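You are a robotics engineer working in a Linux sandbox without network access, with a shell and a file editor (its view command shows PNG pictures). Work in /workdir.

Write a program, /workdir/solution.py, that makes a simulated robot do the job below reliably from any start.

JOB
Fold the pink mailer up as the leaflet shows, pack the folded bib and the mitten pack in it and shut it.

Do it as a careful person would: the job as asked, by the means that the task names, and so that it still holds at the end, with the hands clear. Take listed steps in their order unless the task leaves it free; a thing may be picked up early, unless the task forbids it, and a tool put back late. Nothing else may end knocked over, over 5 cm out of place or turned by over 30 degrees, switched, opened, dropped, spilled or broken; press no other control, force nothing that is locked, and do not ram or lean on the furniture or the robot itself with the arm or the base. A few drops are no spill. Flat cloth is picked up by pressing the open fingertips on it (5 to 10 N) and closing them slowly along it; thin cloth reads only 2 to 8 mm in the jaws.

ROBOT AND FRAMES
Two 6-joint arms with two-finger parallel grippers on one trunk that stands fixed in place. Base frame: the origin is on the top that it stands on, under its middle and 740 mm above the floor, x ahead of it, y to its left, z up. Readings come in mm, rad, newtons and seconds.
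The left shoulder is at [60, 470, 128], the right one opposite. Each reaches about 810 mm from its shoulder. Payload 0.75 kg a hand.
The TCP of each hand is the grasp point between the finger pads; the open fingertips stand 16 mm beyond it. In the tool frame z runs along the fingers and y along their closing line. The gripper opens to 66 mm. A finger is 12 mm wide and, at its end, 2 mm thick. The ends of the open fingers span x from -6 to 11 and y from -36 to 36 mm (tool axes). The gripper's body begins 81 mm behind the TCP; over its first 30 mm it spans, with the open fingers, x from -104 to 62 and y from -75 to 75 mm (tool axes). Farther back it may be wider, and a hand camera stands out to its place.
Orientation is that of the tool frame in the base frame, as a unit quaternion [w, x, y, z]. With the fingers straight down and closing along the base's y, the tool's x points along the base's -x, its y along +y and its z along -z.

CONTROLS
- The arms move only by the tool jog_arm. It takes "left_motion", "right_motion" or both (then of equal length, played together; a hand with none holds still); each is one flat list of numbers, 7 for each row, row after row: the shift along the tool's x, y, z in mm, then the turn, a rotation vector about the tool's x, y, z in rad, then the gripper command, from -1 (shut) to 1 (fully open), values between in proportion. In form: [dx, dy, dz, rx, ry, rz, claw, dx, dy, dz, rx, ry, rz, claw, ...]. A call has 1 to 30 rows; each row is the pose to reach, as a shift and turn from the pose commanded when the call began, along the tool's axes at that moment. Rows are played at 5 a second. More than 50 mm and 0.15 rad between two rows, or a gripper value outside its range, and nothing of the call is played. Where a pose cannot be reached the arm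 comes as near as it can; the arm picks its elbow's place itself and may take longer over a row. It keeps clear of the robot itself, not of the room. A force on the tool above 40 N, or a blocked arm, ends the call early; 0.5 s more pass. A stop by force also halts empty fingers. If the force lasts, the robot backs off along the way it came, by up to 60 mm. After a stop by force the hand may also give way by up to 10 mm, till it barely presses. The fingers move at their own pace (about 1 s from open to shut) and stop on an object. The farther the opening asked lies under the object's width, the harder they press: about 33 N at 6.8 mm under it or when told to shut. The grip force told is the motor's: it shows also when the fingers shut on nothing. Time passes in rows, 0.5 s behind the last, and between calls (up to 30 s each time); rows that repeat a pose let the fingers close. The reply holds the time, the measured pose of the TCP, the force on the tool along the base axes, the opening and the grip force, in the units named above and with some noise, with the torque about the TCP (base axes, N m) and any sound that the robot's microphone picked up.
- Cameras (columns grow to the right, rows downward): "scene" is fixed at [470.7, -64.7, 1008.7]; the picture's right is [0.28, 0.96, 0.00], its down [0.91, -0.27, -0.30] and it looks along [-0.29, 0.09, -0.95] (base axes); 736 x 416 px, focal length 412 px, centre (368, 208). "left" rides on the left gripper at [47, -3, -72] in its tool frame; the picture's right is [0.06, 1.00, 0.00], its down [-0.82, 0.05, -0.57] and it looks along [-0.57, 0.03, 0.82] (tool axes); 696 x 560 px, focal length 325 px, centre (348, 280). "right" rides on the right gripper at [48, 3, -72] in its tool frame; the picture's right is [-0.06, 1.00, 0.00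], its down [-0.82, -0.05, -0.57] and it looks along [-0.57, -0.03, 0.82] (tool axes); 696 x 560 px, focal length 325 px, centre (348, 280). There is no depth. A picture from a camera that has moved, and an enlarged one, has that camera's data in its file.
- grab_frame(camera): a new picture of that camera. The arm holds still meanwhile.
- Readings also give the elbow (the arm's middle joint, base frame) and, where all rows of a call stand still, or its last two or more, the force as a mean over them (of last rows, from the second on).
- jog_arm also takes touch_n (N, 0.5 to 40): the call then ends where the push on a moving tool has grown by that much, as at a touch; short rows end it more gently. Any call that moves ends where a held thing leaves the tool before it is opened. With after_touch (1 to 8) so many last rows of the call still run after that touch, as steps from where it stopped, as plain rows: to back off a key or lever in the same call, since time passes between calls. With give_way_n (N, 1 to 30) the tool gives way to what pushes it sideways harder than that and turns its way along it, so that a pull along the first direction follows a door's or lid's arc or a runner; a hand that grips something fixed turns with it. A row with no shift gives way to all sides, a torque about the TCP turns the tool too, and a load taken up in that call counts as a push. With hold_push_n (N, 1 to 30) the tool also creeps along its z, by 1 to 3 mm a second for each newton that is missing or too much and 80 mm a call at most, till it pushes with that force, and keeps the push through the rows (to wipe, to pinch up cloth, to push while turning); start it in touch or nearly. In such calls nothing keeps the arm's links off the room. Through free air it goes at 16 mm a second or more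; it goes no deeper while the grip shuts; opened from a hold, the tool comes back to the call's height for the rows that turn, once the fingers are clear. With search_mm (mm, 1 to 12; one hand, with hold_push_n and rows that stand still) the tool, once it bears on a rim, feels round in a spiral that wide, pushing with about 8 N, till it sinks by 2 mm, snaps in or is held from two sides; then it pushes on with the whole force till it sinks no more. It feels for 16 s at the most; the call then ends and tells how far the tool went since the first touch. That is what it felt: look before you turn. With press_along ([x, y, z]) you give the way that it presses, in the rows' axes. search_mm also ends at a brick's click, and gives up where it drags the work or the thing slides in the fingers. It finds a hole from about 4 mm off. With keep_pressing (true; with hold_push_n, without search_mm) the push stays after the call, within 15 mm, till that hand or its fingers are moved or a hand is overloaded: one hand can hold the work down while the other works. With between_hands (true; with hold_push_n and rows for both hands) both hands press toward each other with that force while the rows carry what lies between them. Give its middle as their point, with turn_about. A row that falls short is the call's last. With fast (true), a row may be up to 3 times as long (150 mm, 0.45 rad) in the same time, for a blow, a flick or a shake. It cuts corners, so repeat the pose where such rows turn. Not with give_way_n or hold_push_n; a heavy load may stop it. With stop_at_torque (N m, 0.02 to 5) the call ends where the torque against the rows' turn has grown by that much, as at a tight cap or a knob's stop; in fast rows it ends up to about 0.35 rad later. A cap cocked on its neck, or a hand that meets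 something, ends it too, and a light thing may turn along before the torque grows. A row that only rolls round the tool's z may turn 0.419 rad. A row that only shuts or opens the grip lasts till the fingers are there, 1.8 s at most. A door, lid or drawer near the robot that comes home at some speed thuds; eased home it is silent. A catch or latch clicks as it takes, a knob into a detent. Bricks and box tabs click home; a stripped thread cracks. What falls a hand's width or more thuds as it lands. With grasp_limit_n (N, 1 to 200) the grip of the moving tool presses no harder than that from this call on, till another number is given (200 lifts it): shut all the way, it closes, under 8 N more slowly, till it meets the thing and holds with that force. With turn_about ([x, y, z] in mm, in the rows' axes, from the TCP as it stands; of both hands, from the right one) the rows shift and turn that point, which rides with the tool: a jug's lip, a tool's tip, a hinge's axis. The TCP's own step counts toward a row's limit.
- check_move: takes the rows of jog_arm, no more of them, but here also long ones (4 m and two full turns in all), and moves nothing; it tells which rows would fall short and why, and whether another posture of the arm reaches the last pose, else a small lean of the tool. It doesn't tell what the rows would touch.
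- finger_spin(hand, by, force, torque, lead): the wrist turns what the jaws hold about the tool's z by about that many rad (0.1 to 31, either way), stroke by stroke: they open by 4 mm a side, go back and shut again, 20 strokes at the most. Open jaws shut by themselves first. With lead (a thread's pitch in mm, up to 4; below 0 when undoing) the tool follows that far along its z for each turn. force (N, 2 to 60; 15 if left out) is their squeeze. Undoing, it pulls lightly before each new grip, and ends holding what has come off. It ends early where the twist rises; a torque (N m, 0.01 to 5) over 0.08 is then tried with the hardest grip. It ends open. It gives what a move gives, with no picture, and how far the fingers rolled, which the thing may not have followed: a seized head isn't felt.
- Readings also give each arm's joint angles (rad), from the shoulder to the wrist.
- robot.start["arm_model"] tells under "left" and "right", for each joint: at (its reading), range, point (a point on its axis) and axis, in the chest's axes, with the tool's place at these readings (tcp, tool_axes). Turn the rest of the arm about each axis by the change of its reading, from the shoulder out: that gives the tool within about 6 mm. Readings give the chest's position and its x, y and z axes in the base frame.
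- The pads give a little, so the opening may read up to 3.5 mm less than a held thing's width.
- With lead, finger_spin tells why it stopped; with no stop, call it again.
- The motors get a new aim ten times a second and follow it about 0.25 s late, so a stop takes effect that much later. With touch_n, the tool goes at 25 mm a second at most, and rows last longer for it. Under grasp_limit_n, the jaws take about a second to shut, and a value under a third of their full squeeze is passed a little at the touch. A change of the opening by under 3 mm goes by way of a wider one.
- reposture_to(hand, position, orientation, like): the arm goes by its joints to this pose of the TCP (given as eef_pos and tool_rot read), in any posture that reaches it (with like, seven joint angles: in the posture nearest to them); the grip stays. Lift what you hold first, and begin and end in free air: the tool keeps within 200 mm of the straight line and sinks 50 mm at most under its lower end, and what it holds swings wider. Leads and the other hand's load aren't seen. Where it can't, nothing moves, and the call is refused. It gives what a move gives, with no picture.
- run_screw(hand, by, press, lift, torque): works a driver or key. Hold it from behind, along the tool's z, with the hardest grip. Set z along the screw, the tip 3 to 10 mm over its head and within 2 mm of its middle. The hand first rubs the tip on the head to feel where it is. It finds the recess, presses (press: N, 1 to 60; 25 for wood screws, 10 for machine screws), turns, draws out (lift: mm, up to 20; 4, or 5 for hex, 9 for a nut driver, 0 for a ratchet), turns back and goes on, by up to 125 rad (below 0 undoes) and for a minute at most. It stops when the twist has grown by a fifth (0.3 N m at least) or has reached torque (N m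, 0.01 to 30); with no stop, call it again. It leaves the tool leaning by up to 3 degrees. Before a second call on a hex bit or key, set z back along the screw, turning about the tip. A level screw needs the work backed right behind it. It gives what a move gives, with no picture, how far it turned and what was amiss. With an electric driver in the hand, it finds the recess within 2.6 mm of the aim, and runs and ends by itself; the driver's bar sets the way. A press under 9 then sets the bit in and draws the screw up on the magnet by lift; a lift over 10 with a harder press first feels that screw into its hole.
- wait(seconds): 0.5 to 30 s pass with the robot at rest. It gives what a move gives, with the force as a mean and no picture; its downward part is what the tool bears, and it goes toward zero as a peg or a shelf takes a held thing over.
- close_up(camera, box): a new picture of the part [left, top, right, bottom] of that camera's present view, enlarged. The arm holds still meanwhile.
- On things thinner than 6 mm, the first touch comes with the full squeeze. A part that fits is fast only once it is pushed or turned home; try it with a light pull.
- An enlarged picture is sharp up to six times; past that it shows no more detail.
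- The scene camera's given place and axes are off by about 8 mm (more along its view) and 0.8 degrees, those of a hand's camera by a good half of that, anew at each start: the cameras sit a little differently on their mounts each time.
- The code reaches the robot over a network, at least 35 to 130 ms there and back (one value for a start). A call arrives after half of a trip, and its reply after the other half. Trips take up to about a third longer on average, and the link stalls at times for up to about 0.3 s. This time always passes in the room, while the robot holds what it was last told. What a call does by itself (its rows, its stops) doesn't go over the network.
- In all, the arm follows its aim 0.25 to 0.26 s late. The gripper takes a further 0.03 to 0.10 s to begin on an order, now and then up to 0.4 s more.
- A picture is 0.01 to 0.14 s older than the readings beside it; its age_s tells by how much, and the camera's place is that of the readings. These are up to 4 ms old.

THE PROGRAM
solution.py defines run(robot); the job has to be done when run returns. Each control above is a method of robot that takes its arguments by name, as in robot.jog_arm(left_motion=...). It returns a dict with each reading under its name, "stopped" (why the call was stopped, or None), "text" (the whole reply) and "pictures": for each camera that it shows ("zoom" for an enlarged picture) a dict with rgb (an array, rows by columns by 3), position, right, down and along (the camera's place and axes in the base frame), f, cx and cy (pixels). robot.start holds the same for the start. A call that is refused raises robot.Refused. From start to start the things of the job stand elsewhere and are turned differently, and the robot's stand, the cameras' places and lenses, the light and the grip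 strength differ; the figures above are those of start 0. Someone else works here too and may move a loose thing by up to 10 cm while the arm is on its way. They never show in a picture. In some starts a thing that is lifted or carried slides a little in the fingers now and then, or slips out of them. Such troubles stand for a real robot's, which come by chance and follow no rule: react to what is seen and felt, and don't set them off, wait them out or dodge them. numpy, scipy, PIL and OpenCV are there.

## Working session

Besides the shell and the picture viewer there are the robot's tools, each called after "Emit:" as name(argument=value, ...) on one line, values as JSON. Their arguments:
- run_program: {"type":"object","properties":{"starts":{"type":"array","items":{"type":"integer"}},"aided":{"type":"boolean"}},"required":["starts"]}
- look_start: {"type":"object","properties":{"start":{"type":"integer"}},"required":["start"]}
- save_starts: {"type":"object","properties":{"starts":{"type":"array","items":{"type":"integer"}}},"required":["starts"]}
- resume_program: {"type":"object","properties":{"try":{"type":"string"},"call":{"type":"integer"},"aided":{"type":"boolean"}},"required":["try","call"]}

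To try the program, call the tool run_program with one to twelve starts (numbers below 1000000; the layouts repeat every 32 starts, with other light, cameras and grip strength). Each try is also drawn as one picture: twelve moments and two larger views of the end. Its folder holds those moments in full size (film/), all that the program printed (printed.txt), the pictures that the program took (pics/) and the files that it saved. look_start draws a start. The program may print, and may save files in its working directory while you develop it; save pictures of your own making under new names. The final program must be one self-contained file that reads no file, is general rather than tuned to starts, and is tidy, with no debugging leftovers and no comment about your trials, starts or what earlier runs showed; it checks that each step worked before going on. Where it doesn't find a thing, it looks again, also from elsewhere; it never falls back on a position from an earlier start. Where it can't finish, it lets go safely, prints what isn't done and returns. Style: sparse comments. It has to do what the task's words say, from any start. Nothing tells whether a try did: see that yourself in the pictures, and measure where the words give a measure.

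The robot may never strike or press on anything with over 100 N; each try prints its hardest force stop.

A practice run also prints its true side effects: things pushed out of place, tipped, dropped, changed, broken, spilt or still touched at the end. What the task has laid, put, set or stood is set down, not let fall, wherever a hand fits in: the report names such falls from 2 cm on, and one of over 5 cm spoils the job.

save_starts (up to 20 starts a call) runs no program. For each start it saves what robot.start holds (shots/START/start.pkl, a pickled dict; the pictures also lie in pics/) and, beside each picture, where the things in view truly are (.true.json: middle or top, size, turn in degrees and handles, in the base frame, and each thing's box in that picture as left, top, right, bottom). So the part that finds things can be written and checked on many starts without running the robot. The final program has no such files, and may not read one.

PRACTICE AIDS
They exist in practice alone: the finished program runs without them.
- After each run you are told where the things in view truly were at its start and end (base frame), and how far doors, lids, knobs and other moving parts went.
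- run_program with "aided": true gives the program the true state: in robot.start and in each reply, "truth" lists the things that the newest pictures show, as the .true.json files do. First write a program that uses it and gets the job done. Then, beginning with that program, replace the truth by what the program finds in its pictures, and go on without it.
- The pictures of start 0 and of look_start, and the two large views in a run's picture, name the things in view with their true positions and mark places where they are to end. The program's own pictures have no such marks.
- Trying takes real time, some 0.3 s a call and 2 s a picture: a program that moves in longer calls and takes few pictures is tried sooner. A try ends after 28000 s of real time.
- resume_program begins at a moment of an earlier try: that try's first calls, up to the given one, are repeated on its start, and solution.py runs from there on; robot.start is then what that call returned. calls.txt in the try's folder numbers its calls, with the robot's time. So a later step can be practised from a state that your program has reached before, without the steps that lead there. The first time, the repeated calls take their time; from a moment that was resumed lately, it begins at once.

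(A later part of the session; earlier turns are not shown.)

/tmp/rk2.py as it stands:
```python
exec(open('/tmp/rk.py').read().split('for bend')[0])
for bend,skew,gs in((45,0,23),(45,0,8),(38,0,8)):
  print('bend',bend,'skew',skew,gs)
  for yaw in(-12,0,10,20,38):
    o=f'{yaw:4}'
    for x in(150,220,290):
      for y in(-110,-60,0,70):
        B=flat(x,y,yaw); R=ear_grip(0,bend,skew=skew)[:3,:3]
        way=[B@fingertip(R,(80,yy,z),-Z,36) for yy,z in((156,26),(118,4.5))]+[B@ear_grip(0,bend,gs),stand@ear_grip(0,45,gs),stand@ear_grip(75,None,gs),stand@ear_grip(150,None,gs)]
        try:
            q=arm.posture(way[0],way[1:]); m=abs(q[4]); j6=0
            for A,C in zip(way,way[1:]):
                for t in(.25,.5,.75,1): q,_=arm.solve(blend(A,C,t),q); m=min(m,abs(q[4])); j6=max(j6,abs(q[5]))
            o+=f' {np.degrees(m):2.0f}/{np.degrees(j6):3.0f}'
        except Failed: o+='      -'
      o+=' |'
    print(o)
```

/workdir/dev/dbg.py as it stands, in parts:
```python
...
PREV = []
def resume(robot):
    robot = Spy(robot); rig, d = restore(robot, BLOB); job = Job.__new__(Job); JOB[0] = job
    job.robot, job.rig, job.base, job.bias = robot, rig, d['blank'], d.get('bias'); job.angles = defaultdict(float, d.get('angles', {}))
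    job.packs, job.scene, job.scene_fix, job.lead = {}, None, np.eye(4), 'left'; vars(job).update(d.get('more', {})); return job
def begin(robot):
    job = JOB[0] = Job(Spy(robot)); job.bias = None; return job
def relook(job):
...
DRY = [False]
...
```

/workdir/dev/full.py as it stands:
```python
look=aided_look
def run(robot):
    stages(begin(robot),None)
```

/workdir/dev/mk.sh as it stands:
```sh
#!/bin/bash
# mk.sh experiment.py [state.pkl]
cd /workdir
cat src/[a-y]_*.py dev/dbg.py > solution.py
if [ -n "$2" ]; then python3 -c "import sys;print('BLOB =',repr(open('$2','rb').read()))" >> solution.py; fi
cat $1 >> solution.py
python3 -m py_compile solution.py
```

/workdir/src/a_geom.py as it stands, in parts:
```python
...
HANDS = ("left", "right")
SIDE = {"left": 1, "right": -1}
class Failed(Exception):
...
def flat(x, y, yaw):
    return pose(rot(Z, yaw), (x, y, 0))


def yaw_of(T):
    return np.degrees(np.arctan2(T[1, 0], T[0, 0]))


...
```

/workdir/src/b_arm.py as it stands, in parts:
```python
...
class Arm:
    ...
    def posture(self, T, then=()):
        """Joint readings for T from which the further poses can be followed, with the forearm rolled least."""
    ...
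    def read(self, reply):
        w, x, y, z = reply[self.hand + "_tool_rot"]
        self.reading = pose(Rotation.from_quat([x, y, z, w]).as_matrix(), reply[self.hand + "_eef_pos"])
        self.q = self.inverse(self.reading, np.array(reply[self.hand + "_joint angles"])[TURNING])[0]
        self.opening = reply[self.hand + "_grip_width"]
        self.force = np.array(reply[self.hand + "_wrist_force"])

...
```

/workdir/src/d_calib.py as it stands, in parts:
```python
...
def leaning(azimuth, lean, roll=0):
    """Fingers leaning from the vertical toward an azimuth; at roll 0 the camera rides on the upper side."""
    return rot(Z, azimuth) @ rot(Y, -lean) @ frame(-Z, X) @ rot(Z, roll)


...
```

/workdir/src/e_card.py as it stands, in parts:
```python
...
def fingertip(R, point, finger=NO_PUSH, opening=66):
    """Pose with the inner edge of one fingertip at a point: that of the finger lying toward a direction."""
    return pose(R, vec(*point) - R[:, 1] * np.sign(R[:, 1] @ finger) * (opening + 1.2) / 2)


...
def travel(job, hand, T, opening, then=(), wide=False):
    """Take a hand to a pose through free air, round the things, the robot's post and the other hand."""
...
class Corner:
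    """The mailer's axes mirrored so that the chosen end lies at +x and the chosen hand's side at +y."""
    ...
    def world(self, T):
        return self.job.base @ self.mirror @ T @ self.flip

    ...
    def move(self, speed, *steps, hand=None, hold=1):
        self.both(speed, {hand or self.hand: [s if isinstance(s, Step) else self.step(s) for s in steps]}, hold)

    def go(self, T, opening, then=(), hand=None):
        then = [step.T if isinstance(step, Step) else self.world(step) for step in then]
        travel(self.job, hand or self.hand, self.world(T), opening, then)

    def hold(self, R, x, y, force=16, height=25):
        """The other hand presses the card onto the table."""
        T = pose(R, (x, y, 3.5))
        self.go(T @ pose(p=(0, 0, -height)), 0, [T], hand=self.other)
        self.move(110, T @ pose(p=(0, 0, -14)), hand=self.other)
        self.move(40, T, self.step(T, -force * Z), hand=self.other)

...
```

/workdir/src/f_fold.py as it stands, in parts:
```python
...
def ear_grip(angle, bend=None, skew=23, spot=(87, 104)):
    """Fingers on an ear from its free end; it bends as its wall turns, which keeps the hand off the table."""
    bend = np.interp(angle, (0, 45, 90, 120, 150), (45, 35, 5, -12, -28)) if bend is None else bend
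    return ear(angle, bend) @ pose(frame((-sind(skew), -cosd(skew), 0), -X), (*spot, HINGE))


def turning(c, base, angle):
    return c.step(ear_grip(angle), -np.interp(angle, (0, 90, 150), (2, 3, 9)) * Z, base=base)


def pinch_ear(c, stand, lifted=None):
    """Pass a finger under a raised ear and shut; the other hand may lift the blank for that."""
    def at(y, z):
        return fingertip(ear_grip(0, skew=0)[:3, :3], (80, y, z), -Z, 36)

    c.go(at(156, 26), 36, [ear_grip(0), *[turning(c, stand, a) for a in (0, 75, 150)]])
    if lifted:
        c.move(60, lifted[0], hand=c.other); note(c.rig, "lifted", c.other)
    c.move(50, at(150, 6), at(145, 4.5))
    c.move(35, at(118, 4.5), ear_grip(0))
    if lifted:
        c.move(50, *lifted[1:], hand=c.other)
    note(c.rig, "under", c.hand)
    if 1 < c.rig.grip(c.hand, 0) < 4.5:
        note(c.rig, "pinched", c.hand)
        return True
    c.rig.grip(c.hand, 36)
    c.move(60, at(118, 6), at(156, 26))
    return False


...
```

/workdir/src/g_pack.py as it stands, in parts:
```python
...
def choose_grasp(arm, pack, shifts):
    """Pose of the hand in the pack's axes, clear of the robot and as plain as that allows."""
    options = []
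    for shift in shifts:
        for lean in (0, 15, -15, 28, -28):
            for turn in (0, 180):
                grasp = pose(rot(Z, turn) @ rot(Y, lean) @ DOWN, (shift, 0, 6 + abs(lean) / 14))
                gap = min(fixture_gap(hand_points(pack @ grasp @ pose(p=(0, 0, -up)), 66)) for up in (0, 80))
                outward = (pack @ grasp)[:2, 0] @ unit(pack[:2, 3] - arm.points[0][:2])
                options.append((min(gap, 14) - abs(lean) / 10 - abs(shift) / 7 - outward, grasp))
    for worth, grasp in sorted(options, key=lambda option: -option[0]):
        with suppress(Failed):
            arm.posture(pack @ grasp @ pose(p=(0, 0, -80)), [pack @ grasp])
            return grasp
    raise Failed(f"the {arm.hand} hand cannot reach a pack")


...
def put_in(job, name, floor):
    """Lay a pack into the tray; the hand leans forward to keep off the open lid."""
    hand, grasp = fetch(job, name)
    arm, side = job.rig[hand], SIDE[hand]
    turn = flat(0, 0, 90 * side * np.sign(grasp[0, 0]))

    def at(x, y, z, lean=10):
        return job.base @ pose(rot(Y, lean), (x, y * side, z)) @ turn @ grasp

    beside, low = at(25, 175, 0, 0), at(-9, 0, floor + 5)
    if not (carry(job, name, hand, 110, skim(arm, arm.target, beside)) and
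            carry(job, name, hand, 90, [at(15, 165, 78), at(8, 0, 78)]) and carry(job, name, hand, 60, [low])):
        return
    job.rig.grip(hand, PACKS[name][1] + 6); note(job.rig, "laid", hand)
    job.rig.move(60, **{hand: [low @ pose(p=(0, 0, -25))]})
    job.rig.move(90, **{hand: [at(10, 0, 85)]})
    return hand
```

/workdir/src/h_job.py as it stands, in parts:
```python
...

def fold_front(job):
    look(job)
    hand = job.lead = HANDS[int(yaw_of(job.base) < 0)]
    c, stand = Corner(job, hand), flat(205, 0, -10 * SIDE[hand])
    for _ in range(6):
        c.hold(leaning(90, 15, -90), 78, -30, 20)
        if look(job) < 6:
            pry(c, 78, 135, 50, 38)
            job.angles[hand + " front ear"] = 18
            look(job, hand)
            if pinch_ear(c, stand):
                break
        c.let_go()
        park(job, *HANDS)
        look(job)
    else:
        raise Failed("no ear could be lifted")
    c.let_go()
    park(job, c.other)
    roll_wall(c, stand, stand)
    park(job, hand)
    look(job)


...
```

```bash
cd /workdir; sed -i 's/((45,0,23),(45,0,8),(38,0,8))/((41,0,23),)/; s/ear_grip(0,45,gs)/ear_grip(0,bend,gs)/' /tmp/rk2.py; python3 /tmp/rk2.py
python3 - <<'E'
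s=open('/workdir/src/f_fold.py').read()
s=s.replace("(45, 35, 5, -12, -28)","(41, 35, 5, -12, -28)")
s=s.replace('''def pinch_ear(c, stand, lifted=None):
    """Pass a finger under a raised ear and shut; the other hand may lift the blank for that."""
    def at(y, z):
        return fingertip(ear_grip(0, skew=0)[:3, :3], (80, y, z), -Z, 36)

    c.go(at(156, 26), 36, [ear_grip(0), *[turning(c, stand, a) for a in (0, 75, 150)]])
''','''def under_ear(y, z):
    return fingertip(ear_grip(0, skew=0)[:3, :3], (80, y, z), -Z, 36)


def ear_way(c, stand):
    return [c.world(under_ear(156, 26)), c.world(ear_grip(0)), *[turning(c, stand, a).T for a in (0, 75, 150)]]


def pinch_ear(c, stand, lifted=None):
    """Pass a finger under a raised ear and shut; the other hand may lift the blank for that."""
    first, *then = ear_way(c, stand)
    travel(c.job, c.hand, first, 36, then)
''').replace("c.move(50, at(150, 6), at(145, 4.5))","c.move(50, under_ear(150, 6), under_ear(145, 4.5))").replace("c.move(35, at(118, 4.5), ear_grip(0))","c.move(35, under_ear(118, 4.5), ear_grip(0))").replace("c.move(60, at(118, 6), at(156, 26))","c.move(60, under_ear(118, 6), under_ear(156, 26))")
open('/workdir/src/f_fold.py','w').write(s)
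s=open('/workdir/src/h_job.py').read()
a=s.index("def fold_front"); b=s.index("        c.hold(leaning(90, 15, -90)")
s=s[:a]+'''def first_corner(job):
    """The front ear that lies well back from the table's edge, and in its hand's reach."""
    yaw = yaw_of(job.base)
    for hand in HANDS[::1 if yaw + np.clip(job.base[1, 3] / 4, -10, 10) > 0 else -1]:
        c, stand = Corner(job, hand), flat(205, 0, -10 * SIDE[hand])
        first, *then = ear_way(c, stand)
        with suppress(Failed):
            job.rig[hand].posture(first, then)
            return c, stand
    raise Failed("no front ear is in reach")


def fold_front(job):
    look(job)
    for _ in range(6):
        c, stand = first_corner(job)
        hand = job.lead = c.hand
'''+s[b:]
open('/workdir/src/h_job.py','w').write(s)
s=open('/workdir/src/g_pack.py').read()
s=s.replace("def at(x, y, z, lean=10)","def at(x, y, z, lean=9)").replace("at(-9, 0, floor + 5)","at(-10, 0, floor + 6)").replace("(shift, 0, 6 + abs(lean) / 14)","(shift, 0, 6.5 + abs(lean) / 14)")
open('/workdir/src/g_pack.py','w').write(s)
E
dev/mk.sh dev/full.py runs/047_start4/a8.pkl; (python3 dev/dry2.py "[10,0,1]" "clear_table fold_front fold_back" > /tmp/d1 &  python3 dev/dry2.py "[17,21,25]" "clear_table fold_front fold_back" > /tmp/d2; wait); cat /tmp/d1 /tmp/d2 | grep -vE "^(clear_table|fold_)"; dev/mk.sh dev/full.py
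```

```text
bend 41 skew 0 23
 -12      - 37/165 40/161 40/161 |      - 40/170 40/162 40/161 |      -      - 40/168 40/161 |
   0 23/167 27/161 32/161 39/161 |      - 32/166 37/161 40/161 |      -      - 40/165 40/161 |
  10 16/162 20/161 25/161 33/161 | 19/168 24/162 29/161 37/161 |      - 28/168 33/161 40/161 |
  20 14/161 16/161 17/161 19/161 | 12/163 17/161 22/161 30/161 | 15/170 19/163 26/161 33/161 |
  38 21/161 25/161 28/161 30/161 | 17/161 21/161 24/161 20/161 | 13/162 17/161 17/161 18/161 |
== 10 ok 189 s
== 0 ok 183 s
== 1 ok 180 s
== 17 ok 179 s
== 21 ok 184 s
== 25 ok 176 s
#34 move ['right']  j5=18
```

```bash
cd /workdir; python3 - <<'E'
s=open('dev/dbg.py').read()
s=s.replace("def begin(robot):\n","def quiet():\n    import sys\n    if not DRY[0] and os.getcwd() != '/tmp': sys.stdout = open('log.txt', 'w', buffering=1)\ndef begin(robot):\n    quiet()\n").replace("def resume(robot):\n","def resume(robot):\n    quiet()\n")
open('dev/dbg.py','w').write(s)
E
dev/mk.sh dev/full.py
```

```text
(no output)
```

Emit:
run_program(starts=[0,8,10,17,21,31], aided=true)

```text
start 0: the program ran to its end; ended at 791 s after 352 calls; force stops 0; side effects: none; picture: runs/049_start0/film.png
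truly, at the start (base frame, mm): pink mailer middle [220.0, 46.0, 2.0], turned 124.0 degrees; folded bib middle [203.0, -349.0, 9.0], turned 58.0 degrees; pink mailer inside top [216.0, 43.0, 3.0], turned 124.0 degrees; mitten pack middle [119.0, 347.0, 9.0], turned -138.0 degrees; pink mailer left inner wall middle [325.0, -111.0, 2.0], turned to 0.0 degrees (shut 90.0, open 0.0); pink mailer left wall top middle [306.0, -83.0, 2.0], turned to 0.0 degrees (shut 90.0, open 0.0); pink mailer front wall middle [290.0, 93.0, 2.0], turned to 0.0 degrees (shut 90.0, open 0.0); pink mailer right front ear middle [229.0, 183.0, 2.0], turned to -0.0 degrees (shut 90.0, open 0.0); pink mailer left outer wall middle [286.0, -54.0, 2.0], turned to -0.0 degrees (shut 90.0, open 0.0); pink mailer left front ear middle [350.0, 2.0, 2.0], turned to -0.0 degrees (shut 90.0, open 0.0); pink mailer left back ear middle [210.0, -91.0, 2.0], turned to 0.0 degrees (shut 90.0, open 0.0); pink mailer right outer wall middle [153.0, 145.0, 2.0], turned to -0.0 degrees (shut 90.0, open 0.0); pink mailer right wall top middle [133.0, 174.0, 2.0], turned to 0.0 degrees (shut 90.0, open 0.0); pink mailer left lid wing middle [135.0, -132.0, 2.0], turned to 0.0 degrees (shut 90.0, open 0.0); pink mailer right inner wall middle [114.0, 203.0, 2.0], turned to 0.0 degrees (shut 90.0, open 0.0); pink mailer back wall middle [148.0, -2.0, 2.0], turned to -0.0 degrees (shut 90.0, open 0.0)
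truly, at the end (base frame, mm): pink mailer middle [221.0, 5.0, 2.0], turned 96.0 degrees; folded bib middle [171.0, -476.0, 9.0], turned -3.0 degrees; pink mailer inside top [217.0, 5.0, 3.0], turned 96.0 degrees; mitten pack middle [241.0, 450.0, 9.0], turned 0.0 degrees; pink mailer right wall top middle [208.0, 141.0, 46.0], turned to 41.8 degrees (shut 90.0, open 0.0); pink mailer right inner wall middle [210.0, 115.0, 65.0], turned to 66.8 degrees (shut 90.0, open 0.0); pink mailer left wall top middle [234.0, -124.0, 52.0], turned to 36.9 degrees (shut 90.0, open 0.0); pink mailer right lid wing middle [142.0, 98.0, 116.0], turned to 1.1 degrees (shut 90.0, open 0.0); pink mailer right outer wall middle [210.0, 117.0, 22.0], turned to 41.1 degrees (shut 90.0, open 0.0); pink mailer right front ear middle [246.0, 93.0, 34.0], turned to 89.4 degrees (shut 90.0, open 0.0); pink mailer left lid wing middle [162.0, -101.0, 116.0], turned to 1.0 degrees (shut 90.0, open 0.0); pink mailer left outer wall middle [232.0, -103.0, 25.0], turned to 48.8 degrees (shut 90.0, open 0.0); pink mailer left inner wall middle [231.0, -96.0, 68.0], turned to 70.0 degrees (shut 90.0, open 0.0); pink mailer right back ear middle [178.0, 86.0, 35.0], turned to 91.6 degrees (shut 90.0, open 0.0); pink mailer left back ear middle [195.0, -83.0, 35.0], turned to 89.7 degrees (shut 90.0, open 0.0); pink mailer left front ear middle [263.0, -76.0, 34.0], turned to 89.8 degrees (shut 90.0, open 0.0)
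truly, parts that move: pink mailer left inner wall turns from 90 (shut) to 0 (open) degrees: 0 at the start, 0 to 120.5 on the way, 70 at the end; pink mailer left wall top turns from 90 (shut) to 0 (open) degrees: 0 at the start, -0.1 to 68 on the way, 36.9 at the end; pink mailer front wall turns from 90 (shut) to 0 (open) degrees: 0 at the start, -0.1 to 145.6 on the way, 84.5 at the end; pink mailer right front ear turns from 90 (shut) to 0 (open) degrees: -0 at the start, -26.7 to 162.9 on the way, 89.4 at the end; pink mailer left outer wall turns from 90 (shut) to 0 (open) degrees: -0 at the start, -0 to 90.4 on the way, 48.8 at the end; pink mailer left front ear turns from 90 (shut) to 0 (open) degrees: -0 at the start, -20.3 to 158.5 on the way, 89.8 at the end; pink mailer left back ear turns from 90 (shut) to 0 (open) degrees: 0 at the start, -22.2 to 159.3 on the way, 89.7 at the end; pink mailer right outer wall turns from 90 (shut) to 0 (open) degrees: -0 at the start, -0 to 90.4 on the way, 41.1 at the end

start 8: the program ran to its end; ended at 299 s after 129 calls; force stops 0; side effects: none; picture: runs/049_start8/film.png
truly, at the start (base frame, mm): pink mailer middle [162.0, 25.0, 2.0], turned 81.0 degrees; folded bib middle [71.0, -303.0, 9.0], turned 121.0 degrees; pink mailer inside top [158.0, 26.0, 3.0], turned 81.0 degrees; mitten pack middle [79.0, 314.0, 9.0], turned -100.0 degrees; pink mailer left front ear middle [229.0, -95.0, 2.0], turned to -0.0 degrees (shut 90.0, open 0.0); pink mailer front wall middle [246.0, 12.0, 2.0], turned to 0.0 degrees (shut 90.0, open 0.0); pink mailer left outer wall middle [144.0, -94.0, 2.0], turned to -0.0 degrees (shut 90.0, open 0.0); pink mailer left wall top middle [139.0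, -128.0, 2.0], turned to 0.0 degrees (shut 90.0, open 0.0); pink mailer right front ear middle [261.0, 120.0, 2.0], turned to -0.0 degrees (shut 90.0, open 0.0); pink mailer right inner wall middle [190.0, 212.0, 2.0], turned to 0.0 degrees (shut 90.0, open 0.0); pink mailer right wall top middle [185.0, 178.0, 2.0], turned to 0.0 degrees (shut 90.0, open 0.0); pink mailer left inner wall middle [134.0, -162.0, 2.0], turned to 0.0 degrees (shut 90.0, open 0.0); pink mailer right outer wall middle [180.0, 144.0, 2.0], turned to -0.0 degrees (shut 90.0, open 0.0); pink mailer right back ear middle [95.0, 145.0, 2.0], turned to 0.0 degrees (shut 90.0, open 0.0); pink mailer left back ear middle [62.0, -70.0, 2.0], turned to 0.0 degrees (shut 90.0, open 0.0); pink mailer back wall middle [77.0, 38.0, 2.0], turned to -0.0 degrees (shut 90.0, open 0.0)
truly, at the end (base frame, mm): pink mailer middle [183.0, 8.0, 2.0], turned 112.0 degrees; folded bib middle [225.0, -451.0, 9.0], turned -1.0 degrees; pink mailer inside top [179.0, 6.0, 3.0], turned 112.0 degrees; mitten pack middle [223.0, 453.0, 9.0], turned 0.0 degrees; pink mailer left inner wall middle [255.0, -167.0, 2.0], turned to -0.0 degrees (shut 90.0, open 0.0); pink mailer left lid wing middle [157.0, -111.0, 116.0], turned to 1.2 degrees (shut 90.0, open 0.0); pink mailer right front ear middle [197.0, 131.0, 31.0], turned to -6.8 degrees (shut 90.0, open 0.0); pink mailer left wall top middle [242.0, -135.0, 2.0], turned to 0.0 degrees (shut 90.0, open 0.0); pink mailer right inner wall middle [111.0, 183.0, 2.0], turned to -0.0 degrees (shut 90.0, open 0.0); pink mailer left back ear middle [169.0, -115.0, 31.0], turned to -3.3 degrees (shut 90.0, open 0.0); pink mailer right wall top middle [124.0, 151.0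, 2.0], turned to 0.2 degrees (shut 90.0, open 0.0); pink mailer left outer wall middle [228.0, -103.0, 2.0], turned to 0.5 degrees (shut 90.0, open 0.0); pink mailer left front ear middle [276.0, -71.0, 32.0], turned to 2.7 degrees (shut 90.0, open 0.0); pink mailer right outer wall middle [137.0, 119.0, 2.0], turned to 0.0 degrees (shut 90.0, open 0.0); pink mailer right lid wing middle [80.0, 74.0, 116.0], turned to 0.2 degrees (shut 90.0, open 0.0); pink mailer tuck flap middle [108.0, -23.0, 195.0], turned to 0.0 degrees (shut 90.0, open 0.0)
truly, parts that move: pink mailer left front ear turns from 90 (shut) to 0 (open) degrees: -0 at the start, -26.4 to 46.3 on the way, 2.7 at the end; pink mailer front wall turns from 90 (shut) to 0 (open) degrees: 0 at the start, 0 to 145.4 on the way, 83.4 at the end; pink mailer left outer wall turns from 90 (shut) to 0 (open) degrees: -0 at the start, -0 to 2.6 on the way, 0.5 at the end; pink mailer left wall top turns from 90 (shut) to 0 (open) degrees: 0 at the start, 0 to 0 on the way, 0 at the end; pink mailer right front ear turns from 90 (shut) to 0 (open) degrees: -0 at the start, -19.7 to -0 on the way, -6.8 at the end; pink mailer right inner wall turns from 90 (shut) to 0 (open) degrees: 0 at the start, 0 to 0 on the way, -0 at the end; pink mailer right wall top turns from 90 (shut) to 0 (open) degrees: 0 at the start, 0 to 0.2 on the way, 0.2 at the end; pink mailer left inner wall turns from 90 (shut) to 0 (open) degrees: 0 at the start, 0 to 0 on the way, -0 at the end

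start 10: the program ran to its end; ended at 222 s after 111 calls; force stops 0; side effects: none; picture: runs/049_start10/film.png
truly, at the start (base frame, mm): pink mailer middle [240.0, -73.0, 2.0], turned 95.0 degrees; folded bib middle [122.0, -329.0, 9.0], turned 80.0 degrees; pink mailer inside top [236.0, -73.0, 3.0], turned 95.0 degrees; mitten pack middle [44.0, 333.0, 9.0], turned -168.0 degrees; pink mailer right front ear middle [313.0, 43.0, 2.0], turned to -0.0 degrees (shut 90.0, open 0.0); pink mailer front wall middle [324.0, -65.0, 2.0], turned to 0.0 degrees (shut 90.0, open 0.0); pink mailer right outer wall middle [228.0, 47.0, 2.0], turned to -0.0 degrees (shut 90.0, open 0.0); pink mailer right wall top middle [225.0, 81.0, 2.0], turned to 0.0 degrees (shut 90.0, open 0.0); pink mailer right inner wall middle [222.0, 115.0, 2.0], turned to 0.0 degrees (shut 90.0, open 0.0); pink mailer left front ear middle [334.0, -173.0, 2.0], turned to -0.0 degrees (shut 90.0, open 0.0); pink mailer left outer wall middle [251.0, -192.0, 2.0], turned to -0.0 degrees (shut 90.0, open 0.0); pink mailer left wall top middle [254.0, -227.0, 2.0], turned to 0.0 degrees (shut 90.0, open 0.0); pink mailer left inner wall middle [257.0, -261.0, 2.0], turned to 0.0 degrees (shut 90.0, open 0.0); pink mailer right back ear middle [146.0, 27.0, 2.0], turned to 0.0 degrees (shut 90.0, open 0.0); pink mailer left back ear middle [166.0, -189.0, 2.0], turned to 0.0 degrees (shut 90.0, open 0.0); pink mailer back wall middle [154.0, -81.0, 2.0], turned to -0.0 degrees (shut 90.0, open 0.0)
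truly, at the end (base frame, mm): pink mailer middle [240.0, -73.0, 2.0], turned 95.0 degrees; folded bib middle [235.0, -452.0, 9.0], turned 0.0 degrees; pink mailer inside top [236.0, -73.0, 3.0], turned 95.0 degrees; mitten pack middle [39.0, 356.0, 9.0], turned -172.0 degrees; pink mailer left inner wall middle [257.0, -261.0, 2.0], turned to 0.0 degrees (shut 90.0, open 0.0); pink mailer left wall top middle [254.0, -227.0, 2.0], turned to 0.0 degrees (shut 90.0, open 0.0); pink mailer left outer wall middle [251.0, -192.0, 2.0], turned to -0.0 degrees (shut 90.0, open 0.0); pink mailer right lid wing middle [61.0, 11.0, 2.0], turned to 0.0 degrees (shut 90.0, open 0.0); pink mailer right inner wall middle [222.0, 115.0, 2.0], turned to 0.0 degrees (shut 90.0, open 0.0); pink mailer left front ear middle [334.0, -173.0, 2.0], turned to -0.0 degrees (shut 90.0, open 0.0); box leaflet middle [-202.0, 11.0, 133.0], turned 92.0 degrees; pink mailer right back ear middle [146.0, 27.0, 2.0], turned to 0.0 degrees (shut 90.0, open 0.0); pink mailer left back ear middle [166.0, -189.0, 2.0], turned to 0.0 degrees (shut 90.0, open 0.0); pink mailer right wall top middle [225.0, 81.0, 2.0], turned to 0.0 degrees (shut 90.0, open 0.0); pink mailer right outer wall middle [228.0, 47.0, 2.0], turned to -0.0 degrees (shut 90.0, open 0.0); pink mailer left lid wing middle [80.0, -189.0, 2.0], turned to 0.0 degrees (shut 90.0, open 0.0)
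truly, parts that move: pink mailer right front ear turns from 90 (shut) to 0 (open) degrees: -0 at the start, -0 to -0 on the way, -0 at the end; pink mailer front wall turns from 90 (shut) to 0 (open) degrees: 0 at the start, 0 to 0 on the way, 0 at the end; pink mailer right outer wall turns from 90 (shut) to 0 (open) degrees: -0 at the start, -0 to -0 on the way, -0 at the end; pink mailer right wall top turns from 90 (shut) to 0 (open) degrees: 0 at the start, 0 to 0 on the way, 0 at the end; pink mailer right inner wall turns from 90 (shut) to 0 (open) degrees: 0 at the start, 0 to 0 on the way, 0 at the end; pink mailer left front ear turns from 90 (shut) to 0 (open) degrees: -0 at the start, -0 to -0 on the way, -0 at the end; pink mailer left outer wall turns from 90 (shut) to 0 (open) degrees: -0 at the start, -0 to -0 on the way, -0 at the end; pink mailer left wall top turns from 90 (shut) to 0 (open) degrees: 0 at the start, 0 to 0 on the way, 0 at the end

start 17: the program ran to its end; ended at 195 s after 107 calls; force stops 0; side effects: none; picture: runs/049_start17/film.png
truly, at the start (base frame, mm): pink mailer middle [217.0, 59.0, 2.0], turned 88.0 degrees; folded bib middle [209.0, -383.0, 9.0], turned 91.0 degrees; pink mailer left front ear middle [297.0, -52.0, 2.0], turned to -0.0 degrees (shut 90.0, open 0.0); pink mailer right front ear middle [305.0, 165.0, 2.0], turned to -0.0 degrees (shut 90.0, open 0.0); pink mailer left wall top middle [211.0, -96.0, 2.0], turned to 0.0 degrees (shut 90.0, open 0.0); pink mailer left inner wall middle [210.0, -130.0, 2.0], turned to 0.0 degrees (shut 90.0, open 0.0); pink mailer left outer wall middle [212.0, -61.0, 2.0], turned to -0.0 degrees (shut 90.0, open 0.0); pink mailer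 right wall top middle [222.0, 214.0, 2.0], turned to 0.0 degrees (shut 90.0, open 0.0); pink mailer right outer wall middle [221.0, 179.0, 2.0], turned to -0.0 degrees (shut 90.0, open 0.0); pink mailer right inner wall middle [223.0, 248.0, 2.0], turned to 0.0 degrees (shut 90.0, open 0.0); pink mailer front wall middle [302.0, 56.0, 2.0], turned to 0.0 degrees (shut 90.0, open 0.0); pink mailer left back ear middle [129.0, -46.0, 2.0], turned to 0.0 degrees (shut 90.0, open 0.0); pink mailer back wall middle [131.0, 62.0, 2.0], turned to -0.0 degrees (shut 90.0, open 0.0); pink mailer left lid wing middle [44.0, -35.0, 2.0], turned to 0.0 degrees (shut 90.0, open 0.0); pink mailer right lid wing middle [51.0, 165.0, 2.0], turned to 0.0 degrees (shut 90.0, open 0.0); pink mailer lid middle [47.0, 65.0, 2.0], turned to -0.0 degrees (shut 90.0, open 0.0)
truly, at the end (base frame, mm): pink mailer middle [217.0, 59.0, 2.0], turned 88.0 degrees; folded bib middle [209.0, -383.0, 9.0], turned 91.0 degrees; pink mailer inside top [213.0, 59.0, 3.0], turned 88.0 degrees; mitten pack middle [93.0, 306.0, 9.0], turned -24.0 degrees; pink mailer left inner wall middle [210.0, -130.0, 2.0], turned to 0.0 degrees (shut 90.0, open 0.0); pink mailer right inner wall middle [223.0, 248.0, 2.0], turned to 0.0 degrees (shut 90.0, open 0.0); pink mailer left wall top middle [211.0, -96.0, 2.0], turned to 0.0 degrees (shut 90.0, open 0.0); pink mailer right wall top middle [222.0, 214.0, 2.0], turned to 0.0 degrees (shut 90.0, open 0.0); pink mailer left outer wall middle [212.0, -61.0, 2.0], turned to -0.0 degrees (shut 90.0, open 0.0); pink mailer right outer wall middle [221.0, 179.0, 2.0], turned to -0.0 degrees (shut 90.0, open 0.0); pink mailer right front ear middle [305.0, 165.0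, 2.0], turned to -0.0 degrees (shut 90.0, open 0.0); pink mailer left front ear middle [297.0, -52.0, 2.0], turned to -0.0 degrees (shut 90.0, open 0.0); pink mailer left back ear middle [129.0, -46.0, 2.0], turned to 0.0 degrees (shut 90.0, open 0.0); pink mailer right back ear middle [136.0, 171.0, 2.0], turned to 0.0 degrees (shut 90.0, open 0.0); pink mailer left lid wing middle [44.0, -35.0, 2.0], turned to 0.0 degrees (shut 90.0, open 0.0); pink mailer right lid wing middle [51.0, 165.0, 2.0], turned to 0.0 degrees (shut 90.0, open 0.0)
truly, parts that move: pink mailer left front ear turns from 90 (shut) to 0 (open) degrees: -0 at the start, -0 to -0 on the way, -0 at the end; pink mailer right front ear turns from 90 (shut) to 0 (open) degrees: -0 at the start, -0 to -0 on the way, -0 at the end; pink mailer left wall top turns from 90 (shut) to 0 (open) degrees: 0 at the start, 0 to 0 on the way, 0 at the end; pink mailer left inner wall turns from 90 (shut) to 0 (open) degrees: 0 at the start, 0 to 0 on the way, 0 at the end; pink mailer left outer wall turns from 90 (shut) to 0 (open) degrees: -0 at the start, -0 to -0 on the way, -0 at the end; pink mailer right wall top turns from 90 (shut) to 0 (open) degrees: 0 at the start, 0 to 0 on the way, 0 at the end; pink mailer right outer wall turns from 90 (shut) to 0 (open) degrees: -0 at the start, -0 to -0 on the way, -0 at the end; pink mailer right inner wall turns from 90 (shut) to 0 (open) degrees: 0 at the start, 0 to 0 on the way, 0 at the end

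start 21: the program ran to its end; ended at 120 s after 49 calls; force stops 0; side effects: none; picture: runs/049_start21/film.png
truly, at the start (base frame, mm): pink mailer middle [245.0, -27.0, 2.0], turned 124.0 degrees; folded bib middle [197.0, -513.0, 9.0], turned 76.0 degrees; pink mailer inside top [241.0, -29.0, 3.0], turned 124.0 degrees; mitten pack middle [9.0, 189.0, 9.0], turned -12.0 degrees; pink mailer front wall middle [315.0, 21.0, 2.0], turned to 0.0 degrees (shut 90.0, open 0.0); pink mailer left front ear middle [375.0, -70.0, 2.0], turned to -0.0 degrees (shut 90.0, open 0.0); pink mailer right front ear middle [254.0, 110.0, 2.0], turned to -0.0 degrees (shut 90.0, open 0.0); pink mailer left outer wall middle [312.0, -126.0, 2.0], turned to -0.0 degrees (shut 90.0, open 0.0); pink mailer back wall middle [174.0, -75.0, 2.0], turned to -0.0 degrees (shut 90.0, open 0.0); pink mailer right outer wall middle [178.0, 73.0, 2.0], turned to -0.0 degrees (shut 90.0, open 0.0); pink mailer left wall top middle [331.0, -155.0, 2.0], turned to 0.0 degrees (shut 90.0, open 0.0); pink mailer right wall top middle [158.0, 102.0, 2.0], turned to 0.0 degrees (shut 90.0, open 0.0); pink mailer left back ear middle [236.0, -164.0, 2.0], turned to 0.0 degrees (shut 90.0, open 0.0); pink mailer right back ear middle [114.0, 17.0, 2.0], turned to 0.0 degrees (shut 90.0, open 0.0); pink mailer left inner wall middle [350.0, -184.0, 2.0], turned to 0.0 degrees (shut 90.0, open 0.0); pink mailer right inner wall middle [139.0, 130.0, 2.0], turned to 0.0 degrees (shut 90.0, open 0.0)
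truly, at the end (base frame, mm): pink mailer middle [245.0, -27.0, 2.0], turned 124.0 degrees; folded bib middle [197.0, -513.0, 9.0], turned 76.0 degrees; pink mailer inside top [241.0, -29.0, 3.0], turned 124.0 degrees; mitten pack middle [9.0, 189.0, 9.0], turned -12.0 degrees; pink mailer left lid wing middle [160.0, -205.0, 2.0], turned to 0.0 degrees (shut 90.0, open 0.0); pink mailer right front ear middle [254.0, 110.0, 2.0], turned to -0.0 degrees (shut 90.0, open 0.0); pink mailer right inner wall middle [139.0, 130.0, 2.0], turned to 0.0 degrees (shut 90.0, open 0.0); pink mailer left back ear middle [236.0, -164.0, 2.0], turned to 0.0 degrees (shut 90.0, open 0.0); pink mailer left inner wall middle [350.0, -184.0, 2.0], turned to 0.0 degrees (shut 90.0, open 0.0); pink mailer right wall top middle [158.0, 102.0, 2.0], turned to 0.0 degrees (shut 90.0, open 0.0); pink mailer tuck flap middle [38.0, -166.0, 2.0], turned to -0.0 degrees (shut 90.0, open 0.0); pink mailer left wall top middle [331.0, -155.0, 2.0], turned to 0.0 degrees (shut 90.0, open 0.0); pink mailer right outer wall middle [178.0, 73.0, 2.0], turned to -0.0 degrees (shut 90.0, open 0.0); pink mailer lid middle [104.0, -121.0, 2.0], turned to -0.0 degrees (shut 90.0, open 0.0); pink mailer left outer wall middle [312.0, -126.0, 2.0], turned to -0.0 degrees (shut 90.0, open 0.0)
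truly, parts that move: pink mailer front wall turns from 90 (shut) to 0 (open) degrees: 0 at the start, 0 to 0 on the way, 0 at the end; pink mailer left front ear turns from 90 (shut) to 0 (open) degrees: -0 at the start, -0 to -0 on the way, -0 at the end; pink mailer right front ear turns from 90 (shut) to 0 (open) degrees: -0 at the start, -0 to -0 on the way, -0 at the end; pink mailer left outer wall turns from 90 (shut) to 0 (open) degrees: -0 at the start, -0 to -0 on the way, -0 at the end; pink mailer back wall turns from 90 (shut) to 0 (open) degrees: -0 at the start, -0 to -0 on the way, -0 at the end; pink mailer right outer wall turns from 90 (shut) to 0 (open) degrees: -0 at the start, -0 to -0 on the way, -0 at the end; pink mailer left wall top turns from 90 (shut) to 0 (open) degrees: 0 at the start, 0 to 0 on the way, 0 at the end; pink mailer right wall top turns from 90 (shut) to 0 (open) degrees: 0 at the start, 0 to 0 on the way, 0 at the end

start 31: the program ran to its end; ended at 306 s after 129 calls; force stops 0; side effects: none; picture: runs/049_start31/film.png
truly, at the start (base frame, mm): pink mailer middle [169.0, 53.0, 2.0], turned 58.0 degrees; folded bib middle [47.0, -254.0, 9.0], turned 64.0 degrees; pink mailer inside top [166.0, 55.0, 3.0], turned 58.0 degrees; mitten pack middle [195.0, 367.0, 9.0], turned -39.0 degrees; pink mailer front wall middle [241.0, 8.0, 2.0], turned to 0.0 degrees (shut 90.0, open 0.0); pink mailer right front ear middle [298.0, 100.0, 2.0], turned to -0.0 degrees (shut 90.0, open 0.0); pink mailer left front ear middle [182.0, -84.0, 2.0], turned to -0.0 degrees (shut 90.0, open 0.0); pink mailer right outer wall middle [233.0, 154.0, 2.0], turned to -0.0 degrees (shut 90.0, open 0.0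); pink mailer left outer wall middle [105.0, -48.0, 2.0], turned to -0.0 degrees (shut 90.0, open 0.0); pink mailer right wall top middle [252.0, 184.0, 2.0], turned to 0.0 degrees (shut 90.0, open 0.0); pink mailer left wall top middle [86.0, -78.0, 2.0], turned to 0.0 degrees (shut 90.0, open 0.0); pink mailer right inner wall middle [270.0, 213.0, 2.0], turned to 0.0 degrees (shut 90.0, open 0.0); pink mailer back wall middle [97.0, 99.0, 2.0], turned to -0.0 degrees (shut 90.0, open 0.0); pink mailer right back ear middle [156.0, 190.0, 2.0], turned to 0.0 degrees (shut 90.0, open 0.0); pink mailer left inner wall middle [68.0, -107.0, 2.0], turned to 0.0 degrees (shut 90.0, open 0.0); pink mailer left back ear middle [40.0, 6.0, 2.0], turned to 0.0 degrees (shut 90.0, open 0.0)
truly, at the end (base frame, mm): pink mailer middle [183.0, 11.0, 2.0], turned 112.0 degrees; folded bib middle [225.0, -453.0, 9.0], turned 0.0 degrees; pink mailer inside top [179.0, 9.0, 3.0], turned 112.0 degrees; mitten pack middle [228.0, 450.0, 9.0], turned 0.0 degrees; pink mailer left inner wall middle [253.0, -165.0, 2.0], turned to -0.0 degrees (shut 90.0, open 0.0); pink mailer left lid wing middle [151.0, -110.0, 115.0], turned to 1.2 degrees (shut 90.0, open 0.0); pink mailer right front ear middle [199.0, 134.0, 31.0], turned to -7.5 degrees (shut 90.0, open 0.0); pink mailer left wall top middle [241.0, -133.0, 2.0], turned to 0.1 degrees (shut 90.0, open 0.0); pink mailer right inner wall middle [113.0, 186.0, 2.0], turned to -0.0 degrees (shut 90.0, open 0.0); pink mailer left back ear middle [167.0, -113.0, 31.0], turned to -2.5 degrees (shut 90.0, open 0.0); pink mailer right wall top middle [126.0, 155.0, 2.0], turned to 0.2 degrees (shut 90.0, open 0.0); pink mailer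 left outer wall middle [228.0, -101.0, 2.0], turned to 0.4 degrees (shut 90.0, open 0.0); pink mailer left front ear middle [276.0, -69.0, 32.0], turned to 2.6 degrees (shut 90.0, open 0.0); pink mailer right outer wall middle [139.0, 122.0, 2.0], turned to -0.1 degrees (shut 90.0, open 0.0); pink mailer right lid wing middle [77.0, 76.0, 115.0], turned to 0.1 degrees (shut 90.0, open 0.0); pink mailer tuck flap middle [101.0, -22.0, 194.0], turned to -0.0 degrees (shut 90.0, open 0.0)
truly, parts that move: pink mailer front wall turns from 90 (shut) to 0 (open) degrees: 0 at the start, 0 to 145.7 on the way, 83.8 at the end; pink mailer right front ear turns from 90 (shut) to 0 (open) degrees: -0 at the start, -20.6 to -0 on the way, -7.5 at the end; pink mailer left front ear turns from 90 (shut) to 0 (open) degrees: -0 at the start, -27.1 to 40.8 on the way, 2.6 at the end; pink mailer right outer wall turns from 90 (shut) to 0 (open) degrees: -0 at the start, -0.1 to 0.6 on the way, -0.1 at the end; pink mailer left outer wall turns from 90 (shut) to 0 (open) degrees: -0 at the start, -0 to 2.3 on the way, 0.4 at the end; pink mailer right wall top turns from 90 (shut) to 0 (open) degrees: 0 at the start, 0 to 0.2 on the way, 0.2 at the end; pink mailer left wall top turns from 90 (shut) to 0 (open) degrees: 0 at the start, 0 to 0.2 on the way, 0.1 at the end; pink mailer right inner wall turns from 90 (shut) to 0 (open) degrees: 0 at the start, -0.1 to 0 on the way, -0 at the end
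```

```bash
cd /workdir; for s in 21 17 10; do echo "=== $s"; cut -c1-170 runs/049_start$s/log.txt | grep -v saved | head -42; done
```

```text
=== 21
#39 calibrated 8.0,8.0,3.2 | fol:197,-513,9,76,t0 mit:9,189,9,-12,t0 B245,-27,2 34°
#40 scene 9.6,0.1,0.0 | 
bias 3.8,-1.2 -0.6
   TXT ["right hand out of reach, approached as far as the arm can: row 10 (row 10: the arm would meet the robot's body; short by 3.0 mm and 0.07 rad)"]
FAILED clear_table an arm was stopped on its way
=== 17
#40 calibrated 8.0,8.0,3.2 | fol:209,-383,9,91,t0 mit:93,306,9,-24,t0 B217,59,2 -2°
#41 scene 7.7,0.1,0.0 | 
bias -2.7,0.1 0.39
#47 seen bib r 9,-441,87 e 2,1,1 P 0,0,0 F3/3 209.1,-381.8,91.0 | 
#49 seen bib r 7,-441,36 e 1,0,1 P 0,0,0 F3/3 208.8,-381.6,90.0 | 
   TXT ["right hand out of reach, approached as far as the arm can: row 2 (row 2: the arm would meet the robot's body; short by 12.0 mm and 0.0 rad)"]
#51 gripped r 9,-440,29 e -1,0,-2 P 0,0,0 F3/2 | 
#56 seen bib r 7,-441,87 e -1,-1,-1 P 0,0,0 F2/1 209.0,-381.5,90.5 | 
#58 seen bib r 7,-441,36 e 0,1,2 P 0,0,0 F2/2 208.4,-381.3,90.0 | 
   TXT ["right hand out of reach, approached as far as the arm can: row 2 (row 2: the arm would meet the robot's body; short by 10.0 mm and 0.0 rad)"]
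#60 gripped r 8,-439,30 e -1,-1,-1 P 0,0,0 F2/2 | 
#65 seen bib r 7,-440,87 e -1,-1,-2 P 0,0,0 F1/3 208.7,-381.6,90.8 | 
#67 seen bib r 7,-441,36 e 2,2,1 P 0,0,0 F1/4 208.5,-381.4,90.5 | 
   TXT ["right hand out of reach, approached as far as the arm can: row 2 (row 2: the arm would meet the robot's body; short by 11.0 mm and 0.0 rad)"]
#69 gripped r 8,-439,28 e -1,-1,-2 P 0,0,0 F1/1 | 
#74 seen bib r 7,-441,87 e -1,-1,-2 P 0,0,0 F1/2 208.8,-381.6,90.5 | 
#76 seen bib r 7,-441,36 e 1,0,2 P 0,0,0 F1/3 208.4,-381.4,90.5 | 
   TXT ["right hand out of reach, approached as far as the arm can: row 2 (row 2: the arm would meet the robot's body; short by 13.0 mm and 0.0 rad)"]
#78 gripped r 7,-440,32 e -1,0,-1 P 0,0,0 F1/3 | 
#83 seen bib r 6,-440,87 e -1,-1,-2 P 0,0,0 F1/2 208.2,-381.3,90.5 | 
#85 seen bib r 6,-440,36 e 2,1,3 P 0,0,0 F1/1 208.4,-381.3,90.2 | 
   TXT ["right hand out of reach, approached as far as the arm can: row 2 (row 2: the arm would meet the robot's body; short by 12.0 mm and 0.0 rad)"]
#87 gripped r 8,-440,31 e -1,-1,-2 P 0,0,0 F1/2 | 
#92 seen bib r 7,-440,87 e -2,0,-2 P 0,0,0 F1/2 208.3,-381.4,90.0 | 
#94 seen bib r 6,-441,36 e 1,1,3 P 0,0,0 F1/2 208.5,-381.2,90.0 | 
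   TXT ["right hand out of reach, approached as far as the arm can: row 2 (row 2: the arm would meet the robot's body; short by 9.0 mm and 0.0 rad)"]
#96 gripped r 8,-439,29 e 0,0,-2 P 0,0,0 F1/1 | 
#101 seen bib r 7,-440,87 e -1,-1,-2 P 0,0,0 F1/3 208.8,-381.2,90.5 | 
#103 seen bib r 7,-440,36 e 3,2,3 P 0,0,0 F0/3 208.9,-381.0,90.0 | 
   TXT ["right hand out of reach, approached as far as the arm can: row 2 (row 2: the arm would meet the robot's body; short by 12.0 mm and 0.0 rad)"]
#105 gripped r 8,-440,30 e 0,0,-2 P 0,0,0 F1/4 | 
FAILED clear_table the bib could not be gripped
=== 10
#39 calibrated 8.0,8.0,3.1 | fol:122,-329,9,80,t0 mit:44,333,9,-168,t0 B240,-73,2 5°
#40 scene 9.2,0.1,0.0 | 
bias -4.1,-0.2 0.0
#46 seen bib r -142,-247,87 e 0,0,-1 P 0,0,0 F4/4 117.1,-326.2,78.5 | 
#48 seen bib r -140,-242,36 e 0,1,1 P 0,0,0 F2/2 117.1,-325.7,79.0 | 
#50 gripped r -140,-241,7 e 0,0,0 P 0,0,0 F4/4 w51 | fol:122,-328,9,80,t0
#51 carried r -39,-377,7 e 0,-1,1 P 0,0,0 F3/3 w51 | fol:235,-452,10,1,t0
#56 seen mitten pack l -218,407,79 e 1,0,0 P 0,0,0 F3/2 43.6,334.7,12.8 | fol:235,-452,9,0,t0
#58 seen mitten pack l -195,418,35 e -1,-1,-1 P 0,0,0 F3/2 42.8,335.1,12.0 | 
   TXT ["left hand out of reach, approached as far as the arm can: row 2 (row 2: the arm would meet the robot's body; short by 6.0 mm and 0.0 rad)"]
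#60 gripped l -190,419,22 e 1,0,0 P 0,0,0 F1/2 | 
#65 seen mitten pack l -219,416,79 e 4,2,-1 P 0,0,0 F3/2 43.1,334.6,13.0 | 
#67 seen mitten pack l -195,418,35 e -1,-1,1 P 0,0,0 F3/2 42.9,334.6,13.0 | 
   TXT ["left hand out of reach, approached as far as the arm can: row 2 (row 2: the arm would meet the robot's body; short by 5.0 mm and 0.0 rad)"]
#69 gripped l -190,419,23 e 1,1,-1 P 0,0,0 F1/2 | 
#74 seen mitten pack l -219,414,79 e 1,-1,0 P 0,0,0 F3/1 43.1,334.6,13.0 | 
#76 seen mitten pack l -195,418,35 e -1,-1,0 P 0,0,0 F2/2 42.8,335.0,12.0 | 
   TXT ["left hand out of reach, approached as far as the arm can: row 2 (row 2: the arm would meet the robot's body; short by 6.0 mm and 0.0 rad)"]
#78 gripped l -190,418,23 e 1,0,-1 P 0,0,0 F1/1 | 
#83 seen mitten pack l -219,416,79 e 3,2,-1 P 0,0,0 F2/1 43.4,334.9,13.0 | 
#85 seen mitten pack l -195,418,35 e 0,0,0 P 0,0,0 F3/0 42.8,334.9,12.2 | 
   TXT ["left hand out of reach, approached as far as the arm can: row 2 (row 2: the arm would meet the robot's body; short by 6.0 mm and 0.0 rad)"]
#87 gripped l -188,418,23 e 1,1,-1 P 0,0,0 F2/1 | 
#92 seen mitten pack l -219,415,79 e 0,0,-1 P 0,0,0 F3/1 43.6,334.6,12.8 | 
#94 seen mitten pack l -195,418,35 e -2,0,1 P 0,0,0 F2/1 42.7,335.1,12.0 | 
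   TXT ["left hand out of reach, approached as far as the arm can: row 2 (row 2: the arm would meet the robot's body; short by 6.0 mm and 0.0 rad)"]
#96 gripped l -190,420,23 e 1,0,-1 P 0,0,0 F2/1 | 
#101 seen mitten pack l -219,416,79 e 4,3,0 P 0,0,0 F4/1 43.7,334.2,14.0 | 
#103 seen mitten pack l -195,417,35 e 0,-1,1 P 0,0,0 F2/1 42.9,334.4,13.2 | 
   TXT ["left hand out of reach, approached as far as the arm can: row 3 (row 3: the arm would meet the robot's body; short by 12.0 mm and 0.0 rad)"]
#105 gripped l -187,417,20 e 1,0,-1 P 0,0,0 F3/1 | mit:45,333,9,-168,t0
#110 seen mitten pack l -219,414,79 e 0,-1,0 P 0,0,0 F2/1 37.8,357.9,8.0 | mit:39,356,9,-172,t0
FAILED clear_table the mitten pack could not be gripped
```

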